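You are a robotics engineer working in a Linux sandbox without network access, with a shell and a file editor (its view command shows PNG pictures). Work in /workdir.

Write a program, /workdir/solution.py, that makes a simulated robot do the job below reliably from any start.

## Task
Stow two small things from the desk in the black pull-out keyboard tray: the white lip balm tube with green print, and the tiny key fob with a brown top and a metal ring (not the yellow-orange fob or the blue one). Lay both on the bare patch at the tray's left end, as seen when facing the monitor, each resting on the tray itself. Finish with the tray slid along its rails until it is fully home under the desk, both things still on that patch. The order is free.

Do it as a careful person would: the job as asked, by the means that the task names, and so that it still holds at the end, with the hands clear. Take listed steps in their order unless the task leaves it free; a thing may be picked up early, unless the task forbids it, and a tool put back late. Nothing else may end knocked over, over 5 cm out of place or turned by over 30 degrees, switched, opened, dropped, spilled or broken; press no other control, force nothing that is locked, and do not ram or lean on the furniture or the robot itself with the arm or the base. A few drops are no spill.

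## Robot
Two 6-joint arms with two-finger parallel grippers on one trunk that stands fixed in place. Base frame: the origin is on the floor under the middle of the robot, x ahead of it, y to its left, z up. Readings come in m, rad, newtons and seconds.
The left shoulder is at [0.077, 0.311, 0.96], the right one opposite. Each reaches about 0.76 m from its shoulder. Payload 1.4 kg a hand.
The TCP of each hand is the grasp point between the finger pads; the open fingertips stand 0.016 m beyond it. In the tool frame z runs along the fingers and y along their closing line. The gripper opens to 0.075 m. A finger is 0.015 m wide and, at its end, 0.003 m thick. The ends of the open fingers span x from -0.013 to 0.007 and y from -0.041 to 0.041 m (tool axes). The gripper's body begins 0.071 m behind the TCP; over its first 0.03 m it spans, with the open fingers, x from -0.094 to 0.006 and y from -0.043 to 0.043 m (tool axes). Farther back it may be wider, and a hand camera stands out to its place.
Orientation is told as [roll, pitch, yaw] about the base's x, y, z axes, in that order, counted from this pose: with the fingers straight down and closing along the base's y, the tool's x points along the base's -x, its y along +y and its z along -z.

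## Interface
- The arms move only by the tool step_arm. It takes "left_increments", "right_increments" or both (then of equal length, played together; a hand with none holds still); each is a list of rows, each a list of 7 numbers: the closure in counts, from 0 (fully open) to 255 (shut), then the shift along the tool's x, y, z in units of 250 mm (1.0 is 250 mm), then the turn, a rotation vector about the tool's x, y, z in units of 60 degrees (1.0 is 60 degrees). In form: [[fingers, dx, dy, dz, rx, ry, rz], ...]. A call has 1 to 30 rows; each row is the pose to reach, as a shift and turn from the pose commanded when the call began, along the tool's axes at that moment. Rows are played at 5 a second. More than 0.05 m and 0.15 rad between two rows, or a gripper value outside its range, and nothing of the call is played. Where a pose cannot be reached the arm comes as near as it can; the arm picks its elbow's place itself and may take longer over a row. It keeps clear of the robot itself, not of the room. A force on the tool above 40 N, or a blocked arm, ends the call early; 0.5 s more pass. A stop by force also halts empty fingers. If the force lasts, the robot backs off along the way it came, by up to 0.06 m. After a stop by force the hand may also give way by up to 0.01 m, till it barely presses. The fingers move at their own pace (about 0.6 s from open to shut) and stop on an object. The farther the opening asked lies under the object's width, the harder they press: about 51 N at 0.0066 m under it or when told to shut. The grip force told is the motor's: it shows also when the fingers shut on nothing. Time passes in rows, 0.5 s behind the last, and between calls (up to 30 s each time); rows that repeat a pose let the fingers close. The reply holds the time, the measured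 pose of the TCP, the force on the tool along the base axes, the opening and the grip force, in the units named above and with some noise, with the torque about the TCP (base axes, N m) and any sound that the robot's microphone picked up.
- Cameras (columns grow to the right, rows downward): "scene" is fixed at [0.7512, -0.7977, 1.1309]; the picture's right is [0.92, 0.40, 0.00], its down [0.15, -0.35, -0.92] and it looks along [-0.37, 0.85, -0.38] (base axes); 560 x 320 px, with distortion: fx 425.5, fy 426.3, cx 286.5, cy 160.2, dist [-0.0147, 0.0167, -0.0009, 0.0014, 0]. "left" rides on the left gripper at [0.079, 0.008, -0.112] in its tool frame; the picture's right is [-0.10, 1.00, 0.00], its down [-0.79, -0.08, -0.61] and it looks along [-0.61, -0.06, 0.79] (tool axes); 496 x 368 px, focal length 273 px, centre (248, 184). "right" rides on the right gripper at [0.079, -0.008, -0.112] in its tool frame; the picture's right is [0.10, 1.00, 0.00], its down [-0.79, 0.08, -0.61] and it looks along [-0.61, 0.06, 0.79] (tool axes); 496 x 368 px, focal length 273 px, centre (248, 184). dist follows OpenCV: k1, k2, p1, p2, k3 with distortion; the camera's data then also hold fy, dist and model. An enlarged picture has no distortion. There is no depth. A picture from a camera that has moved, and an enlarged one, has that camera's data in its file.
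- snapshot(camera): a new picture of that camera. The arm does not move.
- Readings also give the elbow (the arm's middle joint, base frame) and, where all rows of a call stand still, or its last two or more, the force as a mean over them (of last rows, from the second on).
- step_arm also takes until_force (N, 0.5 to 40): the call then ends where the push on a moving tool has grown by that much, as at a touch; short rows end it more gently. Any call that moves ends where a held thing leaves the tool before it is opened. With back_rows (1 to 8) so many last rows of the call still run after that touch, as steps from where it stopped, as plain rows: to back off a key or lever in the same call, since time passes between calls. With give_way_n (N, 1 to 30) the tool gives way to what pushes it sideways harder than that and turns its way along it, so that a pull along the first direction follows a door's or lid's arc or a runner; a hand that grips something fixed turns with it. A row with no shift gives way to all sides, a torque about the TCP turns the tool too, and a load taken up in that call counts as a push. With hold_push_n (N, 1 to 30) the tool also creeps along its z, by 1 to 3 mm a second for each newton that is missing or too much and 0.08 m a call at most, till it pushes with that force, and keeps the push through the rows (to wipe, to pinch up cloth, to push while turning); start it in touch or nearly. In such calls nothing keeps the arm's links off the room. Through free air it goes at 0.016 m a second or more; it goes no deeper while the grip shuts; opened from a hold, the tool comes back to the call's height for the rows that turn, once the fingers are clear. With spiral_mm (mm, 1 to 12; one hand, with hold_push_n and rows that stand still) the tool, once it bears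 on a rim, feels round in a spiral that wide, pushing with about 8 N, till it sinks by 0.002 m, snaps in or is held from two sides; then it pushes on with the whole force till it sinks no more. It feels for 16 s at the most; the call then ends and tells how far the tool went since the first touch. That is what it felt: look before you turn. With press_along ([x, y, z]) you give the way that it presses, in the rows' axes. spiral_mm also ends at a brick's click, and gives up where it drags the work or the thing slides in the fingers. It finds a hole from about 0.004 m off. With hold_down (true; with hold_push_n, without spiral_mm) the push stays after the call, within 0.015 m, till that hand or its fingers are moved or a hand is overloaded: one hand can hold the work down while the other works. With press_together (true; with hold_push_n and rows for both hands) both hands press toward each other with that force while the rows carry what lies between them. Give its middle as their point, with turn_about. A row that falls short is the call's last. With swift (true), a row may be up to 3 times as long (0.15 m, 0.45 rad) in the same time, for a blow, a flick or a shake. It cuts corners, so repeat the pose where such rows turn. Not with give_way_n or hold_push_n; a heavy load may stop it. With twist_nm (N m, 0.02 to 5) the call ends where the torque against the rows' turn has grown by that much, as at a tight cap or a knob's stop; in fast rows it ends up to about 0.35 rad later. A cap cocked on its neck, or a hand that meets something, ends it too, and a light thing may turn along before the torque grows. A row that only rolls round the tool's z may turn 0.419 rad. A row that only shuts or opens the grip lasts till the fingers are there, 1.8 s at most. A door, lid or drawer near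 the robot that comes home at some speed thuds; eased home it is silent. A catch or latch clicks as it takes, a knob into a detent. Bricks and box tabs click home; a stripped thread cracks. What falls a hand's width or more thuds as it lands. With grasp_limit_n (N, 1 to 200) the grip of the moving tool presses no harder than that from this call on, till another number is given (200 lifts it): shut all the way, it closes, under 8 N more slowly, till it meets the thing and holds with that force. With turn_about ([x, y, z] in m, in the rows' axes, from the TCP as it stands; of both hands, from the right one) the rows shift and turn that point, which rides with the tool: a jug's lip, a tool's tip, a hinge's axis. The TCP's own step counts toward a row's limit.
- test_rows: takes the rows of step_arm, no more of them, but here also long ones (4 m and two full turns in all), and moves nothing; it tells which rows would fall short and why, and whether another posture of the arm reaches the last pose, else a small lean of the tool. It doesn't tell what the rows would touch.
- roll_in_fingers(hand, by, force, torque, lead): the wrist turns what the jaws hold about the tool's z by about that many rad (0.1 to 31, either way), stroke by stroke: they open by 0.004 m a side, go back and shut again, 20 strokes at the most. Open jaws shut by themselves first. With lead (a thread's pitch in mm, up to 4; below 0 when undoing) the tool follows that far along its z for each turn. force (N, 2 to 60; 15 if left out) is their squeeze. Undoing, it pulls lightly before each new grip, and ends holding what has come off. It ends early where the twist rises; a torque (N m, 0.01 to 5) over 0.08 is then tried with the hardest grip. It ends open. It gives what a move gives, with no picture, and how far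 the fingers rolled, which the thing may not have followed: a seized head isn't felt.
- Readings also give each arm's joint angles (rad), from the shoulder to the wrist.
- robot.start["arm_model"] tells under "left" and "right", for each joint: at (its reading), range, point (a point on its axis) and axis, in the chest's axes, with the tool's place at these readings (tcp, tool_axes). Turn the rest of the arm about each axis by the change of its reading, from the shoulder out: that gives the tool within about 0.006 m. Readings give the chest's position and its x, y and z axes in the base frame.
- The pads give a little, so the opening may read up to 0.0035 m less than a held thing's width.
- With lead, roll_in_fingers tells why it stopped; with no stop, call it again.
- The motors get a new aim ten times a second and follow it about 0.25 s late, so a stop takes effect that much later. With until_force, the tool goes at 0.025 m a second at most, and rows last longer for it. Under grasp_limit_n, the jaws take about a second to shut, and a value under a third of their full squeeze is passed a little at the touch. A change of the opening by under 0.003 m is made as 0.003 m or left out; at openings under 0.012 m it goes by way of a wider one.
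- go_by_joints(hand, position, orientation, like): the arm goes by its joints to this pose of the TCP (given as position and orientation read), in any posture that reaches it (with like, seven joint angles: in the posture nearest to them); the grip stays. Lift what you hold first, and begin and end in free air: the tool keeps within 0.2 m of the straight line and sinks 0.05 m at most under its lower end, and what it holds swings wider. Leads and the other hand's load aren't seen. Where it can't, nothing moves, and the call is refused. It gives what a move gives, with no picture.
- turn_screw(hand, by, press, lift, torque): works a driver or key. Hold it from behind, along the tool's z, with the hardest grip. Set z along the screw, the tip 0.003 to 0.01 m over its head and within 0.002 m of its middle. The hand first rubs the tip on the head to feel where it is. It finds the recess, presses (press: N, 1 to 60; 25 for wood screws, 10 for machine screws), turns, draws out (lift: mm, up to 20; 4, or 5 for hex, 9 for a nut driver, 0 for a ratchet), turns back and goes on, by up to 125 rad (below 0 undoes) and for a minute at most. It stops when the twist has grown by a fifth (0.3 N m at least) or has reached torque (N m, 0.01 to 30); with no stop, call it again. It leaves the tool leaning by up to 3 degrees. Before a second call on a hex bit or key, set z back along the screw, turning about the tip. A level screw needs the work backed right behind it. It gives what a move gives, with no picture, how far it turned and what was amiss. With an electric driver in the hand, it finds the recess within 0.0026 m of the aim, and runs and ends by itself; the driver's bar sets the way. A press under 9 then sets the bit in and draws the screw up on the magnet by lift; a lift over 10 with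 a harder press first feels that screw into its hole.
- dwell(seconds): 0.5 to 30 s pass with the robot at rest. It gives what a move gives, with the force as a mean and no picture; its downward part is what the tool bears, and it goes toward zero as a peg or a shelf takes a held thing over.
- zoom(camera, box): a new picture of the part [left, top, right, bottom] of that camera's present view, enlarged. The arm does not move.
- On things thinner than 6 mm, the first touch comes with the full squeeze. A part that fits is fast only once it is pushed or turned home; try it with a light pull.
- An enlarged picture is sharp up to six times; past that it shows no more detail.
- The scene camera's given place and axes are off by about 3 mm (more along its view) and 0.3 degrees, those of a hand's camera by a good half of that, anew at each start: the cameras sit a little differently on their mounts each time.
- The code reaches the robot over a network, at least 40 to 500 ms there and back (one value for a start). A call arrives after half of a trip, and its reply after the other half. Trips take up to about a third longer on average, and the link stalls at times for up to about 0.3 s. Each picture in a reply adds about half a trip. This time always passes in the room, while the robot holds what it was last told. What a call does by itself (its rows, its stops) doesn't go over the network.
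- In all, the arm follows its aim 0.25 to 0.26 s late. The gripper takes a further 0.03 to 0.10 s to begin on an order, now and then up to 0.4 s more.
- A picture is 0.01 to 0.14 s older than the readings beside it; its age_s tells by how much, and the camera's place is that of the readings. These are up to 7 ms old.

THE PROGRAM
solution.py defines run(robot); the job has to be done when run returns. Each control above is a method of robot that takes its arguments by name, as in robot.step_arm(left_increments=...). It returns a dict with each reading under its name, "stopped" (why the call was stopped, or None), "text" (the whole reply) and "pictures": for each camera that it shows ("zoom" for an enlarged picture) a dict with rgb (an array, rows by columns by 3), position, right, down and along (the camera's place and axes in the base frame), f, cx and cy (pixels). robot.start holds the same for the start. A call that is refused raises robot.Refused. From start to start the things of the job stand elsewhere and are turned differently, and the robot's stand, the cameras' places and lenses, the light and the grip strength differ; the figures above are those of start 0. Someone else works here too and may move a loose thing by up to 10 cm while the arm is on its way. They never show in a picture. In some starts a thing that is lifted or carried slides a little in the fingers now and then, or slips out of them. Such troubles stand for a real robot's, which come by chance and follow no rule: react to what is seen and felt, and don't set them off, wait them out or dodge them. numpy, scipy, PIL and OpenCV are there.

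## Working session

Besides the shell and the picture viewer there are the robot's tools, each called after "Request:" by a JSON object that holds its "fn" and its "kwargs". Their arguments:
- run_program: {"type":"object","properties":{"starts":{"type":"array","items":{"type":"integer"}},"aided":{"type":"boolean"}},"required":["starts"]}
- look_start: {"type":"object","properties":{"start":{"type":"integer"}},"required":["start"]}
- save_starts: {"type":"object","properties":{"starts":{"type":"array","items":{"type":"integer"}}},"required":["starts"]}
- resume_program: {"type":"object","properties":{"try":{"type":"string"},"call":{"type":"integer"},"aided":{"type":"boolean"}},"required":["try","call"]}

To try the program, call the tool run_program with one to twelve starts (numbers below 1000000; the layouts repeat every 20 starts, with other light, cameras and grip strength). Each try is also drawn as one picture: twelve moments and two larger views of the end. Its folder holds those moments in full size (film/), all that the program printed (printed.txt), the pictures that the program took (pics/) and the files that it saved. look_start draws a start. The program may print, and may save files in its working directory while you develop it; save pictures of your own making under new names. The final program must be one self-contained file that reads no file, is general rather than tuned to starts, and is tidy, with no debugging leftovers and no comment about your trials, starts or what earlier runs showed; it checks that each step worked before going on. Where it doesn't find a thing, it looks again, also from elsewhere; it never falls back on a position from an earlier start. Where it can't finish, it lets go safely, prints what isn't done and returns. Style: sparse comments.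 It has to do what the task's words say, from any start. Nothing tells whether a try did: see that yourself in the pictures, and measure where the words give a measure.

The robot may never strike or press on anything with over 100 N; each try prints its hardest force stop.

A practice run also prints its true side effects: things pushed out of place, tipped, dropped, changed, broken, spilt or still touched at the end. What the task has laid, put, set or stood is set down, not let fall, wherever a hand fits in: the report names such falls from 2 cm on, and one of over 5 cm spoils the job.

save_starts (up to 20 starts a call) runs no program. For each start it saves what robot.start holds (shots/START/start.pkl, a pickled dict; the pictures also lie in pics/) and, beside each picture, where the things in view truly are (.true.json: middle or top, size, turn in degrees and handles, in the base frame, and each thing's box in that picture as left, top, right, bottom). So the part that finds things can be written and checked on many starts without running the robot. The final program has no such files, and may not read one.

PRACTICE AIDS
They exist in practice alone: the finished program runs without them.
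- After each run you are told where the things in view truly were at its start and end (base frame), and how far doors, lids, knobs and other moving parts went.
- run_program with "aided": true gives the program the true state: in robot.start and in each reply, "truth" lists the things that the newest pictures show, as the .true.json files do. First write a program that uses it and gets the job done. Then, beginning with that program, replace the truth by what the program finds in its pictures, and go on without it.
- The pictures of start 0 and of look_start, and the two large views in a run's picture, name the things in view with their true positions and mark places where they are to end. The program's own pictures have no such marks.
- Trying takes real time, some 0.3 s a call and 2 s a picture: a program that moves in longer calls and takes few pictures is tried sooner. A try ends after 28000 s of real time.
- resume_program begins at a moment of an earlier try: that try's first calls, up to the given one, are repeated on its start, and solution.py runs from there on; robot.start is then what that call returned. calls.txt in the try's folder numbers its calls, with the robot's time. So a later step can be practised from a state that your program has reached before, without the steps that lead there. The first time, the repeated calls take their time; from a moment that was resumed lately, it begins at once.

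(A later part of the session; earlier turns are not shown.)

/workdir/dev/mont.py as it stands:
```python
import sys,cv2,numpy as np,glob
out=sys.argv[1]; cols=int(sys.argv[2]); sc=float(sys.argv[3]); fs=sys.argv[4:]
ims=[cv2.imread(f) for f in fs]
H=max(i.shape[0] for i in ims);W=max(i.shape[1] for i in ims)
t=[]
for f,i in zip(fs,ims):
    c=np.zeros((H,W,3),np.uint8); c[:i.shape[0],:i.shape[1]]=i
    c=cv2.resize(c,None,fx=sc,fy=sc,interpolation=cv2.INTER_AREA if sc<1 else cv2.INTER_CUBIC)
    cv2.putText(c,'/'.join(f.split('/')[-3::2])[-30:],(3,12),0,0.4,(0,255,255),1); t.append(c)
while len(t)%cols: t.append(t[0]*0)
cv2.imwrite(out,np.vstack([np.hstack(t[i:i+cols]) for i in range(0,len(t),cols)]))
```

Request:
{"fn": "run_program", "kwargs": {"starts": [710,711,712,713,714,715,716,717,718,719]}}

```text
start 710: the program ran to its end; ended at 272 s after 153 calls; force stops 0; side effects: none; picture: runs/024_start710/film.png
truly, at the start (base frame, m): lip balm middle [0.396, 0.17, 0.715], turned -45.0 degrees; keyboard tray top [0.416, -0.048, 0.568], turned -45.0 degrees; brown key fob middle [0.436, 0.284, 0.712], turned 82.0 degrees; keyboard tray middle [0.643, -0.213, 0.558], slid to 0.24 (shut 0.0, open 0.24); lip balm cap middle [0.378, 0.15, 0.715], turned -45.0 degrees; brown key fob's button middle [0.428, 0.297, 0.72], slid to -0.0 (shut 0.0, open 0.004); white remote's on button middle [0.538, 0.248, 0.723], slid to -0.0 (shut 0.0, open 0.001); white remote's cooler button middle [0.552, 0.234, 0.723], slid to -0.0 (shut 0.0, open 0.001); white remote's warmer button middle [0.558, 0.251, 0.723], slid to -0.0 (shut 0.0, open 0.001); white remote's mode button middle [0.572, 0.237, 0.723], slid to -0.0 (shut 0.0, open 0.001);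 left clamp knob middle [0.442, 0.091, 0.637], turned to 0.0 degrees (shut 0.0, open 90.0); white remote control middle [0.588, 0.232, 0.715], turned 72.0 degrees; microphone boom swivel middle [0.443, 0.512, 0.977], turned to -0.0 degrees (shut 0.0, open 60.0); microphone boom wing knob middle [0.423, 0.532, 0.979], turned to 0.0 degrees (shut 0.0, open 90.0); microphone boom middle [0.471, 0.528, 1.003], turned to -0.0 degrees (shut 0.0, open 35.0); left speaker grille middle [0.662, 0.394, 0.849], turned -44.0 degrees
truly, at the end (base frame, m): lip balm middle [0.54, 0.124, 0.576], turned -44.0 degrees; keyboard tray top [0.586, 0.122, 0.568], turned -45.0 degrees; brown key fob middle [0.561, 0.077, 0.573], turned 45.0 degrees; keyboard tray middle [0.813, -0.043, 0.558], slid to 0.0 (shut 0.0, open 0.24); space key middle [0.679, -0.061, 0.593], slid to -0.0 (shut 0.0, open 0.004); left Alt key middle [0.629, -0.01, 0.593], slid to -0.0 (shut 0.0, open 0.004); system key middle [0.612, 0.007, 0.593], slid to -0.0 (shut 0.0, open 0.004); left ctrl key middle [0.596, 0.023, 0.593], slid to -0.0 (shut 0.0, open 0.004); V key middle [0.678, -0.032, 0.594], slid to -0.0 (shut 0.0, open 0.004); C key middle [0.664, -0.019, 0.594], slid to -0.0 (shut 0.0, open 0.004); right Alt key middle [0.729, -0.112, 0.593], slid to -0.0 (shut 0.0, open 0.004); B key middle [0.691, -0.046, 0.594], slid to -0.0 (shut 0.0, open 0.004); X key middle [0.651, -0.005, 0.594], slid to -0.0 (shut 0.0, open 0.004); N key middle [0.704, -0.059, 0.594], slid to -0.0 (shut 0.0, open 0.004); Z key middle [0.638, 0.008, 0.594], slid to -0.0 (shut 0.0, open 0.004); M key middle [0.718, -0.073, 0.594], slid to -0.0 (shut 0.0, open 0.004)
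truly, parts that move: keyboard tray slides from 0 (shut) to 240 (open) mm: 240 at the start, -0 to 240 on the way, 0 at the end; brown key fob's button slides from 0 (shut) to 4 (open) mm: -0 at the start, -0 to -0 on the way, -0 at the end; white remote's on button slides from 0 (shut) to 1 (open) mm: -0 at the start, -0 to -0 on the way, -0 at the end; white remote's cooler button slides from 0 (shut) to 1 (open) mm: -0 at the start, -0 to -0 on the way, -0 at the end; white remote's warmer button slides from 0 (shut) to 1 (open) mm: -0 at the start, -0 to -0 on the way, -0 at the end; white remote's mode button slides from 0 (shut) to 1 (open) mm: -0 at the start, -0 to -0 on the way, -0 at the end; left clamp knob turns from 0 (shut) to 90 (open) degrees: 0 at the start, 0 to 0 on the way, 0 at the end; microphone boom swivel turns from 0 (shut) to 60 (open) degrees: -0 at the start, -0 to -0 on the way, -0 at the end
Done: the key fob and the lip balm lie on the patch, and the tray is home.

start 711: the program ran to its end; ended at 330 s after 189 calls; force stops 0; side effects: none; picture: runs/024_start711/film.png
truly, at the start (base frame, m): lip balm middle [0.432, 0.205, 0.715], turned -45.0 degrees; keyboard tray top [0.451, -0.012, 0.568], turned -45.0 degrees; brown key fob middle [0.414, 0.402, 0.712], turned -111.0 degrees; keyboard tray middle [0.678, -0.178, 0.558], slid to 0.24 (shut 0.0, open 0.24); lip balm cap middle [0.413, 0.186, 0.715], turned -45.0 degrees; brown key fob's button middle [0.419, 0.387, 0.72], slid to -0.0 (shut 0.0, open 0.004); white remote's on button middle [0.573, 0.284, 0.723], slid to -0.0 (shut 0.0, open 0.001); left clamp knob middle [0.477, 0.127, 0.637], turned to 0.0 degrees (shut 0.0, open 90.0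); microphone boom swivel middle [0.479, 0.548, 0.977], turned to -0.0 degrees (shut 0.0, open 60.0); microphone boom wing knob middle [0.458, 0.568, 0.979], turned to 0.0 degrees (shut 0.0, open 90.0); white remote control middle [0.624, 0.267, 0.715], turned 72.0 degrees; microphone boom middle [0.506, 0.563, 1.003], turned to -0.0 degrees (shut 0.0, open 35.0); microphone stand middle [0.501, 0.562, 0.834], turned -45.0 degrees; left ctrl key middle [0.462, -0.111, 0.593], slid to -0.0 (shut 0.0, open 0.004); left shift key middle [0.482, -0.104, 0.594], slid to -0.0 (shut 0.0, open 0.004); caps lock key middle [0.492, -0.088, 0.595], slid to -0.0 (shut 0.0, open 0.004)
truly, at the end (base frame, m): lip balm middle [0.588, 0.151, 0.576], turned -49.0 degrees; keyboard tray top [0.621, 0.157, 0.568], turned -45.0 degrees; brown key fob middle [0.595, 0.093, 0.573], turned -163.0 degrees; keyboard tray middle [0.848, -0.008, 0.558], slid to 0.0 (shut 0.0, open 0.24); brown key fob's button middle [0.587, 0.079, 0.581], slid to -0.0 (shut 0.0, open 0.004); left clamp knob middle [0.477, 0.127, 0.637], turned to 0.0 degrees (shut 0.0, open 90.0); left ctrl key middle [0.631, 0.059, 0.593], slid to -0.0 (shut 0.0, open 0.004); system key middle [0.648, 0.042, 0.593], slid to -0.0 (shut 0.0, open 0.004); left Alt key middle [0.664, 0.025, 0.593], slid to -0.0 (shut 0.0, open 0.004); lip balm cap middle [0.568, 0.133, 0.576], turned -49.0 degrees; left shift key middle [0.651, 0.065, 0.594], slid to -0.0 (shut 0.0, open 0.004); Z key middle [0.673, 0.043, 0.594], slid to -0.0 (shut 0.0, open 0.004); X key middle [0.686, 0.03, 0.594], slid to -0.0 (shut 0.0, open 0.004); caps lock key middle [0.661, 0.082, 0.595], slid to -0.0 (shut 0.0, open 0.004); C key middle [0.699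, 0.016, 0.594], slid to -0.0 (shut 0.0, open 0.004); space key middle [0.714, -0.026, 0.593], slid to -0.0 (shut 0.0, open 0.004)
truly, parts that move: keyboard tray slides from 0 (shut) to 240 (open) mm: 240 at the start, -0 to 240 on the way, 0 at the end; brown key fob's button slides from 0 (shut) to 4 (open) mm: -0 at the start, -0 to -0 on the way, -0 at the end; white remote's on button slides from 0 (shut) to 1 (open) mm: -0 at the start, -0 to -0 on the way, -0 at the end; left clamp knob turns from 0 (shut) to 90 (open) degrees: 0 at the start, 0 to 0 on the way, 0 at the end; microphone boom swivel turns from 0 (shut) to 60 (open) degrees: -0 at the start, -0 to -0 on the way, -0 at the end; microphone boom wing knob turns from 0 (shut) to 90 (open) degrees: 0 at the start, 0 to 0 on the way, 0 at the end; microphone boom turns from 0 (shut) to 35 (open) degrees: -0 at the start, -0 to -0 on the way, -0 at the end; left ctrl key slides from 0 (shut) to 4 (open) mm: -0 at the start, -0 to -0 on the way, -0 at the end
Done: the key fob and the lip balm lie on the patch, and the tray is home.

start 712: the program ran to its end; ended at 250 s after 154 calls; force stops 0; side effects: none; picture: runs/024_start712/film.png
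truly, at the start (base frame, m): lip balm middle [0.361, 0.134, 0.715], turned -45.0 degrees; keyboard tray top [0.381, -0.083, 0.568], turned -45.0 degrees; brown key fob middle [0.367, 0.346, 0.712], turned -133.0 degrees; keyboard tray middle [0.608, -0.249, 0.558], slid to 0.24 (shut 0.0, open 0.24); lip balm cap middle [0.342, 0.115, 0.715], turned -45.0 degrees; brown key fob's button middle [0.367, 0.331, 0.72], slid to -0.0 (shut 0.0, open 0.004); white remote's on button middle [0.503, 0.213, 0.723], slid to -0.0 (shut 0.0, open 0.001); white remote's cooler button middle [0.517, 0.199, 0.723], slid to -0.0 (shut 0.0, open 0.001); white remote's warmer button middle [0.522, 0.216, 0.723], slid to -0.0 (shut 0.0, open 0.001); white remote's mode button middle [0.537, 0.202, 0.723], slid to -0.0 (shut 0.0, open 0.001); white remote control middle [0.553, 0.197, 0.715], turned 72.0 degrees; microphone boom swivel middle [0.408, 0.477, 0.977], turned to -0.0 degrees (shut 0.0, open 60.0); left clamp knob middle [0.407, 0.056, 0.637], turned to 0.0 degrees (shut 0.0, open 90.0); microphone boom middle [0.435, 0.492, 1.003], turned to -0.0 degrees (shut 0.0, open 35.0); Tab key middle [0.433, -0.143, 0.597], slid to -0.0 (shut 0.0, open 0.004); tick key middle [0.443, -0.126, 0.598], slid to -0.0 (shut 0.0, open 0.004)
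truly, at the end (base frame, m): lip balm middle [0.507, 0.086, 0.576], turned -47.0 degrees; keyboard tray top [0.55, 0.087, 0.568], turned -45.0 degrees; brown key fob middle [0.544, 0.06, 0.573], turned -168.0 degrees; keyboard tray middle [0.777, -0.079, 0.558], slid to -0.0 (shut 0.0, open 0.24); space key middle [0.644, -0.096, 0.593], slid to -0.0 (shut 0.0, open 0.004); right Alt key middle [0.694, -0.147, 0.593], slid to -0.0 (shut 0.0, open 0.004); left Alt key middle [0.594, -0.046, 0.593], slid to -0.0 (shut 0.0, open 0.004); B key middle [0.656, -0.081, 0.594], slid to -0.0 (shut 0.0, open 0.004); Fn key middle [0.711, -0.164, 0.593], slid to -0.0 (shut 0.0, open 0.004); N key middle [0.669, -0.095, 0.594], slid to -0.0 (shut 0.0, open 0.004); V key middle [0.642, -0.068, 0.594], slid to -0.0 (shut 0.0, open 0.004); system key middle [0.577, -0.029, 0.593], slid to -0.0 (shut 0.0, open 0.004); M key middle [0.683, -0.108, 0.594], slid to -0.0 (shut 0.0, open 0.004); C key middle [0.629, -0.054, 0.594], slid to -0.0 (shut 0.0, open 0.004); comma key middle [0.696, -0.122, 0.594], slid to -0.0 (shut 0.0, open 0.004); X key middle [0.616, -0.041, 0.594], slid to -0.0 (shut 0.0, open 0.004)
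truly, parts that move: keyboard tray slides from 0 (shut) to 240 (open) mm: 240 at the start, -0 to 240 on the way, -0 at the end; brown key fob's button slides from 0 (shut) to 4 (open) mm: -0 at the start, -0 to -0 on the way, -0 at the end; white remote's on button slides from 0 (shut) to 1 (open) mm: -0 at the start, -0 to -0 on the way, -0 at the end; white remote's cooler button slides from 0 (shut) to 1 (open) mm: -0 at the start, -0 to -0 on the way, -0 at the end; white remote's warmer button slides from 0 (shut) to 1 (open) mm: -0 at the start, -0 to -0 on the way, -0 at the end; white remote's mode button slides from 0 (shut) to 1 (open) mm: -0 at the start, -0 to -0 on the way, -0 at the end; microphone boom swivel turns from 0 (shut) to 60 (open) degrees: -0 at the start, -0 to -0 on the way, -0 at the end; left clamp knob turns from 0 (shut) to 90 (open) degrees: 0 at the start, 0 to 0 on the way, 0 at the end
Done: the key fob and the lip balm lie on the patch, and the tray is home.

start 713: the program ran to its end; ended at 230 s after 158 calls; force stops 0; side effects: none; picture: runs/024_start713/film.png
truly, at the start (base frame, m): lip balm middle [0.432, 0.134, 0.715], turned -45.0 degrees; keyboard tray top [0.451, -0.083, 0.568], turned -45.0 degrees; brown key fob middle [0.513, 0.258, 0.712], turned -134.0 degrees; keyboard tray middle [0.678, -0.249, 0.558], slid to 0.24 (shut 0.0, open 0.24); lip balm cap middle [0.413, 0.115, 0.715], turned -45.0 degrees; brown key fob's button middle [0.512, 0.243, 0.72], slid to -0.0 (shut 0.0, open 0.004); white remote's on button middle [0.573, 0.213, 0.723], slid to -0.0 (shut 0.0, open 0.001); microphone boom swivel middle [0.479, 0.477, 0.977], turned to -0.0 degrees (shut 0.0, open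 60.0); white remote's cooler button middle [0.588, 0.199, 0.723], slid to -0.0 (shut 0.0, open 0.001); microphone boom wing knob middle [0.459, 0.497, 0.979], turned to 0.0 degrees (shut 0.0, open 90.0); white remote's warmer button middle [0.593, 0.215, 0.723], slid to -0.0 (shut 0.0, open 0.001); microphone boom middle [0.506, 0.492, 1.003], turned to -0.0 degrees (shut 0.0, open 35.0); left clamp knob middle [0.477, 0.056, 0.637], turned to 0.0 degrees (shut 0.0, open 90.0); white remote control middle [0.624, 0.196, 0.715], turned 72.0 degrees; microphone stand middle [0.501, 0.491, 0.834], turned -45.0 degrees; left speaker grille middle [0.697, 0.359, 0.849], turned -44.0 degrees
truly, at the end (base frame, m): lip balm middle [0.582, 0.084, 0.576], turned -46.0 degrees; brown key fob middle [0.6, 0.051, 0.573], turned -150.0 degrees; keyboard tray middle [0.848, -0.079, 0.558], slid to -0.0 (shut 0.0, open 0.24); system key middle [0.648, -0.029, 0.593], slid to -0.0 (shut 0.0, open 0.004); left Alt key middle [0.664, -0.046, 0.593], slid to -0.0 (shut 0.0, open 0.004); left ctrl key middle [0.631, -0.012, 0.593], slid to -0.0 (shut 0.0, open 0.004); space key middle [0.715, -0.097, 0.593], slid to -0.0 (shut 0.0, open 0.004); Z key middle [0.673, -0.028, 0.594], slid to -0.0 (shut 0.0, open 0.004); left shift key middle [0.651, -0.006, 0.594], slid to -0.0 (shut 0.0, open 0.004); X key middle [0.686, -0.041, 0.594], slid to -0.0 (shut 0.0, open 0.004); brown key fob's button middle [0.595, 0.036, 0.581], slid to -0.0 (shut 0.0, open 0.004); C key middle [0.7, -0.055, 0.594], slid to -0.0 (shut 0.0, open 0.004); left clamp knob middle [0.477, 0.056, 0.637], turned to 0.0 degrees (shut 0.0, open 90.0); V key middle [0.713, -0.068, 0.594], slid to -0.0 (shut 0.0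, open 0.004); B key middle [0.726, -0.082, 0.594], slid to -0.0 (shut 0.0, open 0.004); lip balm cap middle [0.563, 0.065, 0.576], turned -46.0 degrees
truly, parts that move: keyboard tray slides from 0 (shut) to 240 (open) mm: 240 at the start, -0 to 240 on the way, -0 at the end; brown key fob's button slides from 0 (shut) to 4 (open) mm: -0 at the start, -0 to -0 on the way, -0 at the end; white remote's on button slides from 0 (shut) to 1 (open) mm: -0 at the start, -0 to -0 on the way, -0 at the end; microphone boom swivel turns from 0 (shut) to 60 (open) degrees: -0 at the start, -0 to -0 on the way, -0 at the end; white remote's cooler button slides from 0 (shut) to 1 (open) mm: -0 at the start, -0 to -0 on the way, -0 at the end; microphone boom wing knob turns from 0 (shut) to 90 (open) degrees: 0 at the start, 0 to 0 on the way, 0 at the end; white remote's warmer button slides from 0 (shut) to 1 (open) mm: -0 at the start, -0 to -0 on the way, -0 at the end; microphone boom turns from 0 (shut) to 35 (open) degrees: -0 at the start, -0 to -0 on the way, -0 at the end
Done: the key fob and the lip balm lie on the patch, and the tray is home.

start 714: the program ran to its end; ended at 253 s after 155 calls; force stops 1, the hardest at 40 N; side effects: none; picture: runs/024_start714/film.png
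truly, at the start (base frame, m): lip balm middle [0.467, 0.099, 0.715], turned -45.0 degrees; keyboard tray top [0.487, -0.119, 0.568], turned -45.0 degrees; brown key fob middle [0.416, 0.157, 0.712], turned -26.0 degrees; keyboard tray middle [0.714, -0.284, 0.558], slid to 0.24 (shut 0.0, open 0.24); microphone boom middle [0.542, 0.457, 1.003], turned to -0.0 degrees (shut 0.0, open 35.0); left ctrl key middle [0.497, -0.217, 0.593], slid to -0.0 (shut 0.0, open 0.004); left shift key middle [0.517, -0.211, 0.594], slid to -0.0 (shut 0.0, open 0.004); system key middle [0.514, -0.234, 0.593], slid to -0.0 (shut 0.0, open 0.004); caps lock key middle [0.527, -0.194, 0.595], slid to -0.0 (shut 0.0, open 0.004); left Alt key middle [0.53, -0.251, 0.593], slid to -0.0 (shut 0.0, open 0.004); Tab key middle [0.539, -0.179, 0.597], slid to -0.0 (shut 0.0, open 0.004); Z key middle [0.539, -0.233, 0.594], slid to -0.0 (shut 0.0, open 0.004); A key middle [0.546, -0.212, 0.595], slid to -0.0 (shut 0.0, open 0.004); tick key middle [0.549, -0.162, 0.598], slid to -0.0 (shut 0.0, open 0.004); Q key middle [0.556, -0.196, 0.597], slid to -0.0 (shut 0.0, open 0.004); microphone stand middle [0.536, 0.456, 0.834], turned -45.0 degrees
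truly, at the end (base frame, m): lip balm middle [0.617, 0.048, 0.576], turned 120.0 degrees; keyboard tray top [0.656, 0.051, 0.568], turned -45.0 degrees; brown key fob middle [0.639, 0.01, 0.573], turned -168.0 degrees; keyboard tray middle [0.883, -0.114, 0.558], slid to -0.0 (shut 0.0, open 0.24); left clamp knob middle [0.513, 0.021, 0.637], turned to 0.0 degrees (shut 0.0, open 90.0); left ctrl key middle [0.666, -0.048, 0.593], slid to -0.0 (shut 0.0, open 0.004); system key middle [0.683, -0.064, 0.593], slid to -0.0 (shut 0.0, open 0.004); left Alt key middle [0.7, -0.081, 0.593], slid to -0.0 (shut 0.0, open 0.004); brown key fob's button middle [0.63, -0.002, 0.581], slid to -0.0 (shut 0.0, open 0.004); left shift key middle [0.687, -0.041, 0.594], slid to -0.0 (shut 0.0, open 0.004); lip balm cap middle [0.593, 0.035, 0.576], turned 120.0 degrees; Z key middle [0.708, -0.063, 0.594], slid to -0.0 (shut 0.0, open 0.004); X key middle [0.722, -0.076, 0.594], slid to -0.0 (shut 0.0, open 0.004); space key middle [0.75, -0.132, 0.593], slid to -0.0 (shut 0.0, open 0.004); C key middle [0.735, -0.09, 0.594], slid to -0.0 (shut 0.0, open 0.004); caps lock key middle [0.697, -0.024, 0.595], slid to -0.0 (shut 0.0, open 0.004)
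truly, parts that move: keyboard tray slides from 0 (shut) to 240 (open) mm: 240 at the start, -0 to 240 on the way, -0 at the end; microphone boom turns from 0 (shut) to 35 (open) degrees: -0 at the start, -0 to -0 on the way, -0 at the end; left ctrl key slides from 0 (shut) to 4 (open) mm: -0 at the start, -0 to -0 on the way, -0 at the end; left shift key slides from 0 (shut) to 4 (open) mm: -0 at the start, -0 to -0 on the way, -0 at the end; system key slides from 0 (shut) to 4 (open) mm: -0 at the start, -0 to -0 on the way, -0 at the end; caps lock key slides from 0 (shut) to 4 (open) mm: -0 at the start, -0 to -0 on the way, -0 at the end; left Alt key slides from 0 (shut) to 4 (open) mm: -0 at the start, -0 to -0 on the way, -0 at the end; Tab key slides from 0 (shut) to 4 (open) mm: -0 at the start, -0 to -0 on the way, -0 at the end
Done: the key fob and the lip balm lie on the patch, and the tray is home.

start 715: the program ran to its end; ended at 229 s after 165 calls; force stops 0; side effects: none; picture: runs/024_start715/film.png
truly, at the start (base frame, m): lip balm middle [0.432, 0.134, 0.715], turned -45.0 degrees; keyboard tray top [0.451, -0.083, 0.568], turned -45.0 degrees; brown key fob middle [0.462, 0.283, 0.712], turned -168.0 degrees; keyboard tray middle [0.678, -0.249, 0.558], slid to 0.24 (shut 0.0, open 0.24); microphone boom middle [0.506, 0.492, 1.003], turned to -0.0 degrees (shut 0.0, open 35.0); microphone stand middle [0.501, 0.491, 0.834], turned -45.0 degrees; brown key fob's button middle [0.453, 0.271, 0.72], slid to -0.0 (shut 0.0, open 0.004); lip balm cap middle [0.413, 0.115, 0.715], turned -45.0 degrees; microphone middle [0.66, 0.633, 1.02], turned to -0.0 degrees (shut 0.0, open 30.0)
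truly, at the end (base frame, m): lip balm middle [0.58, 0.08, 0.576], turned -52.0 degrees; brown key fob middle [0.601, 0.04, 0.573], turned 31.0 degrees; keyboard tray middle [0.848, -0.079, 0.558], slid to 0.0 (shut 0.0, open 0.24); left Alt key middle [0.664, -0.046, 0.593], slid to -0.0 (shut 0.0, open 0.004); system key middle [0.648, -0.029, 0.593], slid to -0.0 (shut 0.0, open 0.004); left ctrl key middle [0.631, -0.012, 0.593], slid to -0.0 (shut 0.0, open 0.004); space key middle [0.715, -0.097, 0.593], slid to -0.0 (shut 0.0, open 0.004); Z key middle [0.673, -0.028, 0.594], slid to -0.0 (shut 0.0, open 0.004); X key middle [0.686, -0.041, 0.594], slid to -0.0 (shut 0.0, open 0.004); left shift key middle [0.651, -0.006, 0.594], slid to -0.0 (shut 0.0, open 0.004); C key middle [0.7, -0.055, 0.594], slid to -0.0 (shut 0.0, open 0.004); V key middle [0.713, -0.068, 0.594], slid to -0.0 (shut 0.0, open 0.004); B key middle [0.726, -0.082, 0.594], slid to -0.0 (shut 0.0, open 0.004); left clamp knob middle [0.477, 0.056, 0.637], turned to 0.0 degrees (shut 0.0, open 90.0); N key middle [0.74, -0.095, 0.594], slid to -0.0 (shut 0.0, open 0.004); A key middle [0.68, -0.007, 0.595], slid to -0.0 (shut 0.0, open 0.004)
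truly, parts that move: keyboard tray slides from 0 (shut) to 240 (open) mm: 240 at the start, -0 to 240 on the way, 0 at the end; microphone boom turns from 0 (shut) to 35 (open) degrees: -0 at the start, -0 to -0 on the way, -0 at the end; brown key fob's button slides from 0 (shut) to 4 (open) mm: -0 at the start, -0 to -0 on the way, -0 at the end; microphone turns from 0 (shut) to 30 (open) degrees: -0 at the start, -0 to -0 on the way, -0 at the end; pop filter turns from 0 (shut) to 45 (open) degrees: 0 at the start, 0 to 0 on the way, 0 at the end; left ctrl key slides from 0 (shut) to 4 (open) mm: -0 at the start, -0 to -0 on the way, -0 at the end; left shift key slides from 0 (shut) to 4 (open) mm: -0 at the start, -0 to -0 on the way, -0 at the end; caps lock key slides from 0 (shut) to 4 (open) mm: -0 at the start, -0 to -0 on the way, -0 at the end
Done: the key fob and the lip balm lie on the patch, and the tray is home.

start 716: the simulator could not run this start; take another

start 717: the program ran to its end; ended at 87 s after 42 calls; force stops 0; side effects: none; picture: runs/024_start717/film.png
truly, at the start (base frame, m): lip balm middle [0.467, 0.099, 0.715], turned -45.0 degrees; keyboard tray top [0.487, -0.118, 0.568], turned -45.0 degrees; brown key fob middle [0.464, 0.257, 0.712], turned 95.0 degrees; keyboard tray middle [0.714, -0.284, 0.558], slid to 0.24 (shut 0.0, open 0.24); microphone boom wing knob middle [0.494, 0.462, 0.979], turned to 0.0 degrees (shut 0.0, open 90.0); microphone boom swivel middle [0.514, 0.441, 0.977], turned to -0.0 degrees (shut 0.0, open 60.0); microphone boom middle [0.541, 0.457, 1.003], turned to -0.0 degrees (shut 0.0, open 35.0); microphone stand middle [0.536, 0.456, 0.834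], turned -45.0 degrees; brown key fob's button middle [0.453, 0.267, 0.72], slid to -0.0 (shut 0.0, open 0.004); lip balm cap middle [0.448, 0.08, 0.715], turned -45.0 degrees; left clamp knob middle [0.513, 0.021, 0.637], turned to 0.0 degrees (shut 0.0, open 90.0); microphone middle [0.695, 0.598, 1.02], turned to -0.0 degrees (shut 0.0, open 30.0)
truly, at the end (base frame, m): lip balm middle [0.467, 0.099, 0.715], turned -45.0 degrees; keyboard tray top [0.487, -0.118, 0.568], turned -45.0 degrees; keyboard tray middle [0.714, -0.284, 0.558], slid to 0.24 (shut 0.0, open 0.24); left ctrl key middle [0.497, -0.217, 0.593], slid to -0.0 (shut 0.0, open 0.004); caps lock key middle [0.527, -0.194, 0.595], slid to -0.0 (shut 0.0, open 0.004); left shift key middle [0.517, -0.21, 0.594], slid to -0.0 (shut 0.0, open 0.004); Tab key middle [0.539, -0.179, 0.597], slid to -0.0 (shut 0.0, open 0.004); tick key middle [0.549, -0.162, 0.598], slid to -0.0 (shut 0.0, open 0.004); system key middle [0.514, -0.234, 0.593], slid to -0.0 (shut 0.0, open 0.004); A key middle [0.546, -0.212, 0.595], slid to -0.0 (shut 0.0, open 0.004); escape key middle [0.567, -0.144, 0.6], slid to -0.0 (shut 0.0, open 0.004); 1 key middle [0.563, -0.175, 0.598], slid to -0.0 (shut 0.0, open 0.004); Q key middle [0.556, -0.195, 0.597], slid to -0.0 (shut 0.0, open 0.004); Z key middle [0.539, -0.232, 0.594], slid to -0.0 (shut 0.0, open 0.004); left Alt key middle [0.53, -0.251, 0.593], slid to -0.0 (shut 0.0, open 0.004); 2 key middle [0.576, -0.189, 0.598], slid to -0.0 (shut 0.0, open 0.004)
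truly, parts that move: keyboard tray slides from 0 (shut) to 240 (open) mm: 240 at the start, 240 to 240 on the way, 240 at the end; microphone boom wing knob turns from 0 (shut) to 90 (open) degrees: 0 at the start, 0 to 0 on the way, 0 at the end; microphone boom swivel turns from 0 (shut) to 60 (open) degrees: -0 at the start, -0 to -0 on the way, -0 at the end; microphone boom turns from 0 (shut) to 35 (open) degrees: -0 at the start, -0 to -0 on the way, -0 at the end; brown key fob's button slides from 0 (shut) to 4 (open) mm: -0 at the start, -0 to -0 on the way, -0 at the end; left clamp knob turns from 0 (shut) to 90 (open) degrees: 0 at the start, 0 to 0 on the way, 0 at the end; microphone turns from 0 (shut) to 30 (open) degrees: -0 at the start, -0 to -0 on the way, -0 at the end; left ctrl key slides from 0 (shut) to 4 (open) mm: -0 at the start, -0 to -0 on the way, -0 at the end
Not done (the lip balm wasn't found): the lip balm isn't stowed, the key fob isn't stowed, the tray isn't home.

start 718: the program ran to its end; ended at 323 s after 218 calls; force stops 0; side effects: none; picture: runs/024_start718/film.png
truly, at the start (base frame, m): lip balm middle [0.432, 0.134, 0.715], turned -45.0 degrees; keyboard tray top [0.451, -0.083, 0.568], turned -45.0 degrees; brown key fob middle [0.339, 0.251, 0.712], turned 44.0 degrees; keyboard tray middle [0.678, -0.249, 0.558], slid to 0.24 (shut 0.0, open 0.24); lip balm cap middle [0.413, 0.115, 0.715], turned -45.0 degrees; brown key fob's button middle [0.34, 0.267, 0.72], slid to -0.0 (shut 0.0, open 0.004); white remote's on button middle [0.573, 0.213, 0.723], slid to -0.0 (shut 0.0, open 0.001); white remote's cooler button middle [0.588, 0.199, 0.723], slid to -0.0 (shut 0.0, open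 0.001); white remote's warmer button middle [0.593, 0.216, 0.723], slid to -0.0 (shut 0.0, open 0.001); white remote's mode button middle [0.608, 0.202, 0.723], slid to -0.0 (shut 0.0, open 0.001); left clamp knob middle [0.477, 0.056, 0.637], turned to 0.0 degrees (shut 0.0, open 90.0); white remote control middle [0.624, 0.197, 0.715], turned 72.0 degrees; microphone boom swivel middle [0.479, 0.477, 0.977], turned to -0.0 degrees (shut 0.0, open 60.0); microphone boom middle [0.506, 0.492, 1.003], turned to -0.0 degrees (shut 0.0, open 35.0); microphone stand middle [0.501, 0.492, 0.834], turned -45.0 degrees; left speaker grille middle [0.697, 0.359, 0.849], turned -44.0 degrees
truly, at the end (base frame, m): lip balm middle [0.583, 0.085, 0.576], turned -46.0 degrees; brown key fob middle [0.598, 0.041, 0.573], turned 37.0 degrees; keyboard tray middle [0.848, -0.079, 0.558], slid to -0.0 (shut 0.0, open 0.24); system key middle [0.648, -0.029, 0.593], slid to -0.0 (shut 0.0, open 0.004); left Alt key middle [0.665, -0.046, 0.593], slid to -0.0 (shut 0.0, open 0.004); left ctrl key middle [0.631, -0.012, 0.593], slid to -0.0 (shut 0.0, open 0.004); space key middle [0.715, -0.096, 0.593], slid to -0.0 (shut 0.0, open 0.004); Z key middle [0.673, -0.027, 0.594], slid to -0.0 (shut 0.0, open 0.004); left shift key middle [0.651, -0.005, 0.594], slid to -0.0 (shut 0.0, open 0.004); X key middle [0.686, -0.041, 0.594], slid to -0.0 (shut 0.0, open 0.004); C key middle [0.7, -0.054, 0.594], slid to -0.0 (shut 0.0, open 0.004); V key middle [0.713, -0.068, 0.594], slid to -0.0 (shut 0.0, open 0.004); left clamp knob middle [0.477, 0.056, 0.637], turned to 0.0 degrees (shut 0.0, open 90.0); B key middle [0.726, -0.081, 0.594], slid to -0.0 (shut 0.0, open 0.004); lip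 balm cap middle [0.564, 0.066, 0.576], turned -46.0 degrees; A key middle [0.68, -0.007, 0.595], slid to -0.0 (shut 0.0, open 0.004)
truly, parts that move: keyboard tray slides from 0 (shut) to 240 (open) mm: 240 at the start, -0 to 240 on the way, -0 at the end; brown key fob's button slides from 0 (shut) to 4 (open) mm: -0 at the start, -0 to -0 on the way, -0 at the end; white remote's on button slides from 0 (shut) to 1 (open) mm: -0 at the start, -0 to -0 on the way, -0 at the end; white remote's cooler button slides from 0 (shut) to 1 (open) mm: -0 at the start, -0 to -0 on the way, -0 at the end; white remote's warmer button slides from 0 (shut) to 1 (open) mm: -0 at the start, -0 to -0 on the way, -0 at the end; white remote's mode button slides from 0 (shut) to 1 (open) mm: -0 at the start, -0 to -0 on the way, -0 at the end; left clamp knob turns from 0 (shut) to 90 (open) degrees: 0 at the start, 0 to 0 on the way, 0 at the end; microphone boom swivel turns from 0 (shut) to 60 (open) degrees: -0 at the start, -0 to -0 on the way, -0 at the end
Done: the key fob and the lip balm lie on the patch, and the tray is home.

start 719: the program ran to its end; ended at 264 s after 142 calls; force stops 0; side effects: none; picture: runs/024_start719/film.png
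truly, at the start (base frame, m): lip balm middle [0.396, 0.099, 0.715], turned -45.0 degrees; keyboard tray top [0.416, -0.119, 0.568], turned -45.0 degrees; brown key fob middle [0.277, 0.255, 0.712], turned -51.0 degrees; keyboard tray middle [0.643, -0.284, 0.558], slid to 0.24 (shut 0.0, open 0.24); lip balm cap middle [0.378, 0.079, 0.715], turned -45.0 degrees; white remote's on button middle [0.538, 0.177, 0.723], slid to -0.0 (shut 0.0, open 0.001); white remote's cooler button middle [0.552, 0.163, 0.723], slid to -0.0 (shut 0.0, open 0.001); white remote's warmer button middle [0.558, 0.18, 0.723], slid to -0.0 (shut 0.0, open 0.001); white remote's mode button middle [0.572, 0.166, 0.723], slid to -0.0 (shut 0.0, open 0.001); white remote control middle [0.588, 0.161, 0.715], turned 72.0 degrees; left clamp knob middle [0.442, 0.021, 0.637], turned to 0.0 degrees (shut 0.0, open 90.0); left ctrl key middle [0.426, -0.217, 0.593], slid to -0.0 (shut 0.0, open 0.004); left shift key middle [0.446, -0.211, 0.594], slid to -0.0 (shut 0.0, open 0.004); caps lock key middle [0.456, -0.194, 0.595], slid to -0.0 (shut 0.0, open 0.004); system key middle [0.443, -0.234, 0.593], slid to -0.0 (shut 0.0, open 0.004); Tab key middle [0.468, -0.179, 0.597], slid to -0.0 (shut 0.0, open 0.004)
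truly, at the end (base frame, m): lip balm middle [0.548, 0.047, 0.576], turned -50.0 degrees; keyboard tray top [0.586, 0.051, 0.568], turned -45.0 degrees; brown key fob middle [0.584, 0.024, 0.573], turned -156.0 degrees; keyboard tray middle [0.813, -0.114, 0.558], slid to 0.0 (shut 0.0, open 0.24); left Alt key middle [0.629, -0.081, 0.593], slid to -0.0 (shut 0.0, open 0.004); system key middle [0.612, -0.064, 0.593], slid to -0.0 (shut 0.0, open 0.004); space key middle [0.679, -0.132, 0.593], slid to -0.0 (shut 0.0, open 0.004); left ctrl key middle [0.596, -0.048, 0.593], slid to -0.0 (shut 0.0, open 0.004); X key middle [0.651, -0.076, 0.594], slid to -0.0 (shut 0.0, open 0.004); C key middle [0.664, -0.09, 0.594], slid to -0.0 (shut 0.0, open 0.004); Z key middle [0.638, -0.063, 0.594], slid to -0.0 (shut 0.0, open 0.004); V key middle [0.678, -0.103, 0.594], slid to -0.0 (shut 0.0, open 0.004); B key middle [0.691, -0.117, 0.594], slid to -0.0 (shut 0.0, open 0.004); left shift key middle [0.616, -0.041, 0.594], slid to -0.0 (shut 0.0, open 0.004); N key middle [0.704, -0.13, 0.594], slid to -0.0 (shut 0.0, open 0.004); right Alt key middle [0.729, -0.183, 0.593], slid to -0.0 (shut 0.0, open 0.004)
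truly, parts that move: keyboard tray slides from 0 (shut) to 240 (open) mm: 240 at the start, -0 to 240 on the way, 0 at the end; white remote's on button slides from 0 (shut) to 1 (open) mm: -0 at the start, -0 to -0 on the way, -0 at the end; white remote's cooler button slides from 0 (shut) to 1 (open) mm: -0 at the start, -0 to -0 on the way, -0 at the end; white remote's warmer button slides from 0 (shut) to 1 (open) mm: -0 at the start, -0 to -0 on the way, -0 at the end; white remote's mode button slides from 0 (shut) to 1 (open) mm: -0 at the start, -0 to -0 on the way, -0 at the end; left clamp knob turns from 0 (shut) to 90 (open) degrees: 0 at the start, 0 to 0 on the way, 0 at the end; left ctrl key slides from 0 (shut) to 4 (open) mm: -0 at the start, -0 to -0 on the way, -0 at the end; left shift key slides from 0 (shut) to 4 (open) mm: -0 at the start, -0 to -0 on the way, -0 at the end
Done: the key fob and the lip balm lie on the patch, and the tray is home.
```

```bash
cd /workdir; ls runs/024_start717/pics | grep png | tr '\n' ' '; python3 dev/mont.py v/r717.png 4 0.85 $(ls runs/024_start717/pics/*_left.png | head -16); echo; ls runs/024_start718/pics | grep png | tr '\n' ' '; echo; ls runs/024_start711/pics | grep png | tr '\n' ' '; cat dev/evalfind.py; cat dev/lib.py
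```

```text
000_left.png 000_right.png 000_scene.png 007_left.png 009_left.png 013_left.png 016_left.png 018_left.png 021_left.png 023_left.png 027_left.png 030_left.png 032_left.png 035_left.png 037_left.png 040_left.png 042_left.png 045_left.png 049_left.png 051_left.png 053_left.png 
000_left.png 000_right.png 000_scene.png 004_left.png 008_left.png 010_zoom.png 012_zoom.png 029_zoom.png 063_zoom.png 068_zoom.png 071_zoom.png 087_zoom.png 114_zoom.png 142_zoom.png 147_left.png 151_zoom.png 153_zoom.png 168_zoom.png 192_zoom.png 218_zoom.png 
000_left.png 000_right.png 000_scene.png 005_left.png 009_left.png 011_zoom.png 013_zoom.png 030_zoom.png 062_zoom.png 067_zoom.png 070_zoom.png 087_zoom.png 113_zoom.png 138_zoom.png 145_left.png 169_zoom.png exec(open('/workdir/dev/lib.py').read())
import pickle,glob,sys
from multiprocessing import Pool
def T(tr,name):
    for x in tr or []:
        if x['name']==name and 'centre' in x: return x
def one(run):
    n=int(run.split('start')[1])%20; L=pickle.load(open(run+'/log.pkl','rb')); F=trueframe(n); out=[]; last={}
    for i,(nm,kw,r,fr) in enumerate(L):
        for k in ("brown key fob's button",'lip balm','brown key fob'):
            if T(r.get('truth'),k) is not None: last[k]=T(r['truth'],k)
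        if nm not in('snapshot','zoom'): continue
        pic=list(r['pictures'].values())[0]; v=View(pic,F)
        Fob.upset=True
        for th,k in((Fob(),"brown key fob's button"),(Balm(),'lip balm')):
            if k not in last: continue
            p=F.point(last[k]['centre'])
            for lv,area in((DESK_TOP,DESK_AREA),(TRAY_TOP,TRAY_AREA)):
                cands=[]; ex=th.examine
                def spy(*a): cands.append(ex(*a)); return cands[-1]
                th.examine=spy; th.find(v,lv,area); del th.examine
                for s in cands:
                    da=round(np.degrees(wrap(s.angle-np.radians(last['brown key fob']['yaw']-45)))) if th.name=='key fob' and 'brown key fob' in last else 0
                    if s.score>0.35: out.append((run[-11:],i,th.name,lv,round(float(s.score),2),da,Fob.LIES.index(s.lie),int(1000*np.linalg.norm(s.middle-p)),s.xy.round(3)))
    return out
if __name__=='__main__':
    runs=[r for a in sys.argv[1:] for r in glob.glob(a) if glob.glob(r+'/log.pkl')]
    res=sum(Pool(2).map(one,runs),[])
    for nm in('key fob','lip balm'):
        for lv in(DESK_TOP,TRAY_TOP):
            t=[x for x in res if x[2]==nm and x[3]==lv and x[7]<76]; f=[x for x in res if x[2]==nm and x[3]==lv and x[7]>=76]
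            if t: print(nm,lv,'true',len(t),'score pct',np.percentile([x[4] for x in t],[0,5,20,50]),'sure',np.percentile([x[6] for x in t if abs(x[5])<35],[0,5,20,50]))
            for x in sorted(t,key=lambda x:x[4])[:4]: print('   low',x)
            for x in sorted(f,key=lambda x:-x[4])[:4]: print('   false',x)
import sys; sys.path.insert(0,'/workdir/dev')
import glob
for _f in sorted(glob.glob('/workdir/dev/p[0-4]_*.py')): exec(compile(open(_f).read(),_f,'exec'))
import geo
np.set_printoptions(precision=4,suppress=True,linewidth=160)
class Fake:
    class Refused(Exception): pass
    def __init__(s,n): s.start=geo.load(n)
def trueframe(n):
    O=geo.origin(n); return BASE.shifted(O[0],O[1],-np.pi/4)
```

View /workdir/v/r717.png

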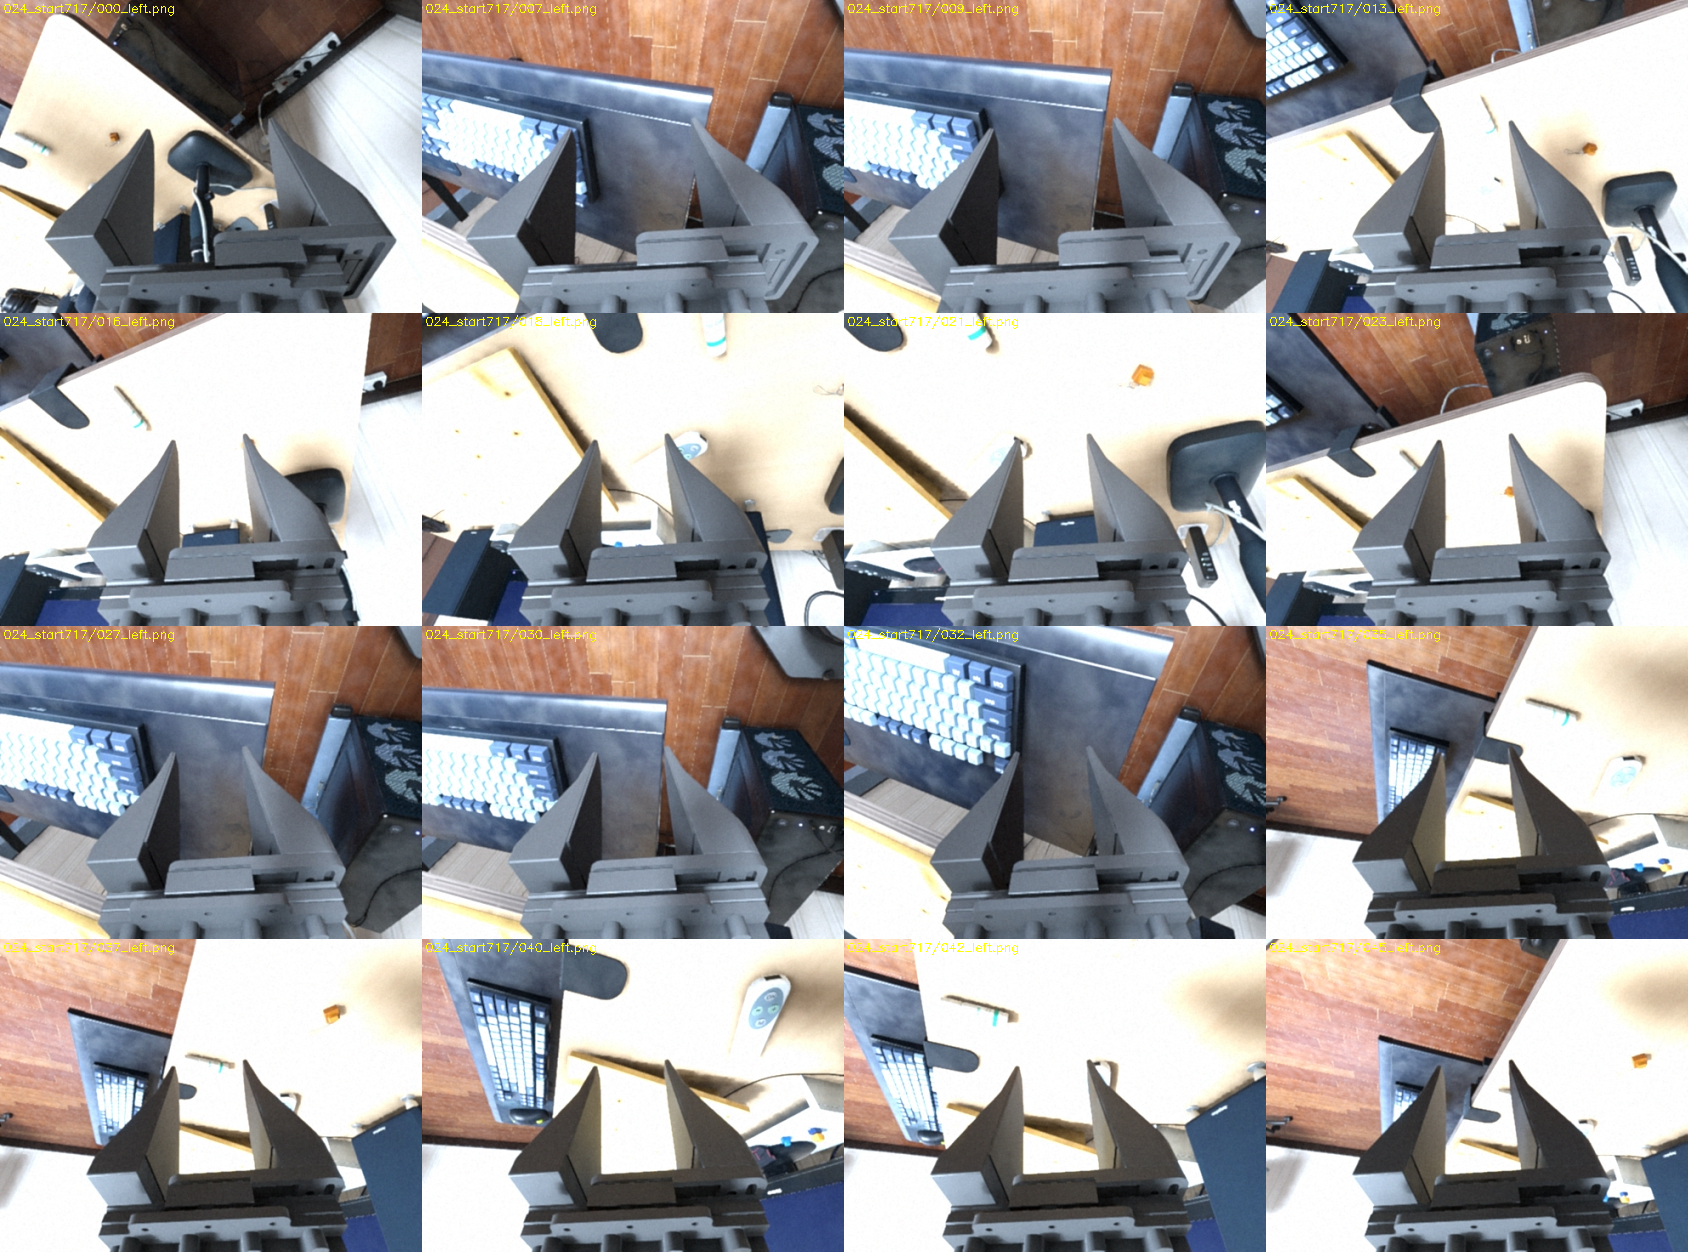

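```bash
cd /workdir; cp solution.py dev/final_v2.py; head -14 runs/024_start717/calls.txt; cat > solution.py <<'E'
def run(robot):
    robot.snapshot(camera="left")
    robot.zoom(camera="left", box=[124, 20, 372, 204])
    robot.zoom(camera="left", box=[190, 90, 314, 182])
    robot.zoom(camera="left", box=[210, 104, 293, 166])
    robot.zoom(camera="left", box=[0, 0, 496, 368])
E
ls shots | wc -l; ls shots | tr '\n' ' '; cat dev/geo.py
```

```text
1 4.3 s step_arm
2 10.1 s step_arm
3 17.2 s step_arm
4 18.7 s step_arm
5 19.1 s snapshot
6 20.7 s step_arm
7 21.1 s snapshot
8 22.9 s step_arm
9 27.1 s step_arm
10 27.4 s snapshot
11 29.9 s step_arm
12 30.2 s snapshot
13 33.6 s step_arm
14 34.0 s snapshot
40
0 1 10 11 12 13 14 15 16 17 18 19 2 20 21 22 23 24 25 26 27 28 29 3 30 31 32 33 34 35 36 37 38 39 4 5 6 7 8 9 import numpy as np, cv2, pickle, json
U=np.array([1,-1,0])/2**.5; V=np.array([1,1,0])/2**.5; Z=np.array([0,0,1.])
def load(s): return pickle.load(open(f'/workdir/shots/{s}/start.pkl','rb'))
def things(s,c='scene'):
    return {t['name']+('_top' if 'top' in t else ''):t for t in json.load(open(f'/workdir/shots/{s}/pics/000_{c}.true.json'))['things']}
def origin(s):
    p=np.array(things(s)['keyboard tray_top']['top']); p[2]=0; return p
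def proj(c,P):
    d=np.asarray(P,float)-c['position']; z=d@c['along']; x=d@c['right']/z; y=d@c['down']/z
    if 'dist' in c:
        k1,k2,p1,p2,k3=c['dist']; r=x*x+y*y; g=1+k1*r+k2*r*r+k3*r**3
        x,y=x*g+2*p1*x*y+p2*(r+2*x*x), y*g+p1*(r+2*y*y)+2*p2*x*y
    return np.stack([c['cx']+c['f']*x,c['cy']+c.get('fy',c['f'])*y],-1)
def ortho(c,O,z,ur,vr,res):
    u,v=np.meshgrid(np.arange(ur[0],ur[1],res),np.arange(vr[1],vr[0],-res))
    px=proj(c,O+u[...,None]*U+v[...,None]*V+z*Z).astype(np.float32)-0.5
    return cv2.remap(c['rgb'],px[...,0],px[...,1],cv2.INTER_CUBIC)
def grid(im,ur,vr,res,st=0.05):
    im=im.copy()
    for u in np.arange(np.ceil(ur[0]/st)*st,ur[1],st):
        for v in np.arange(np.ceil(vr[0]/st)*st,vr[1],st):
            cv2.drawMarker(im,(int(round((u-ur[0])/res)),int(round((vr[1]-v)/res))),(255,0,0) if abs(u)+abs(v)>1e-6 else (0,255,0),0,5)
    return im
from scipy.spatial.transform import Rotation as Rot
from scipy.optimize import least_squares
DOWN=np.diag([-1.,1,-1])
def fk(m,q,chest=(0,0,0.96),pts=False):
    R=np.eye(3); t=np.zeros(3); P=[];A=[]
    for a,p,q0,qi in zip(m['axis'],m['point'],m['at'],q):
        a=np.array(a);p=np.array(p); P.append(R@p+t+chest); A.append(R@a)
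        Ri=Rot.from_rotvec(a*(qi-q0)).as_matrix()
        t=t+R@(p-Ri@p); R=R@Ri
    out=R@np.array(m['tcp'])+t+chest, R@np.array(m['tool_axes']).T
    return out+(np.array(P),np.array(A)) if pts else out
def ik(m,p,R,q0=None):
    idx=[0,1,3,4,5,6]; rg=np.array(m['range'])[idx]
    def full(x): q=np.zeros(7); q[idx]=x; return q
    def f(x):
        a,b=fk(m,full(x)); return np.r_[a-p,0.2*Rot.from_matrix(b@R.T).as_rotvec()]
    r=least_squares(f,np.array(m['at'] if q0 is None else q0)[idx],bounds=(rg[:,0],rg[:,1]))
    return full(r.x),np.linalg.norm(r.fun)
def ori(yaw,tilt=0,tdir=0):
    ax=np.array([np.sin(tdir),-np.cos(tdir),0])
    return Rot.from_rotvec(ax*tilt).as_matrix()@Rot.from_euler('z',yaw).as_matrix()@DOWN
def pose(r,h): return np.array(r[h+'_position']), Rot.from_euler('xyz',r[h+'_orientation']).as_matrix()@DOWN
```

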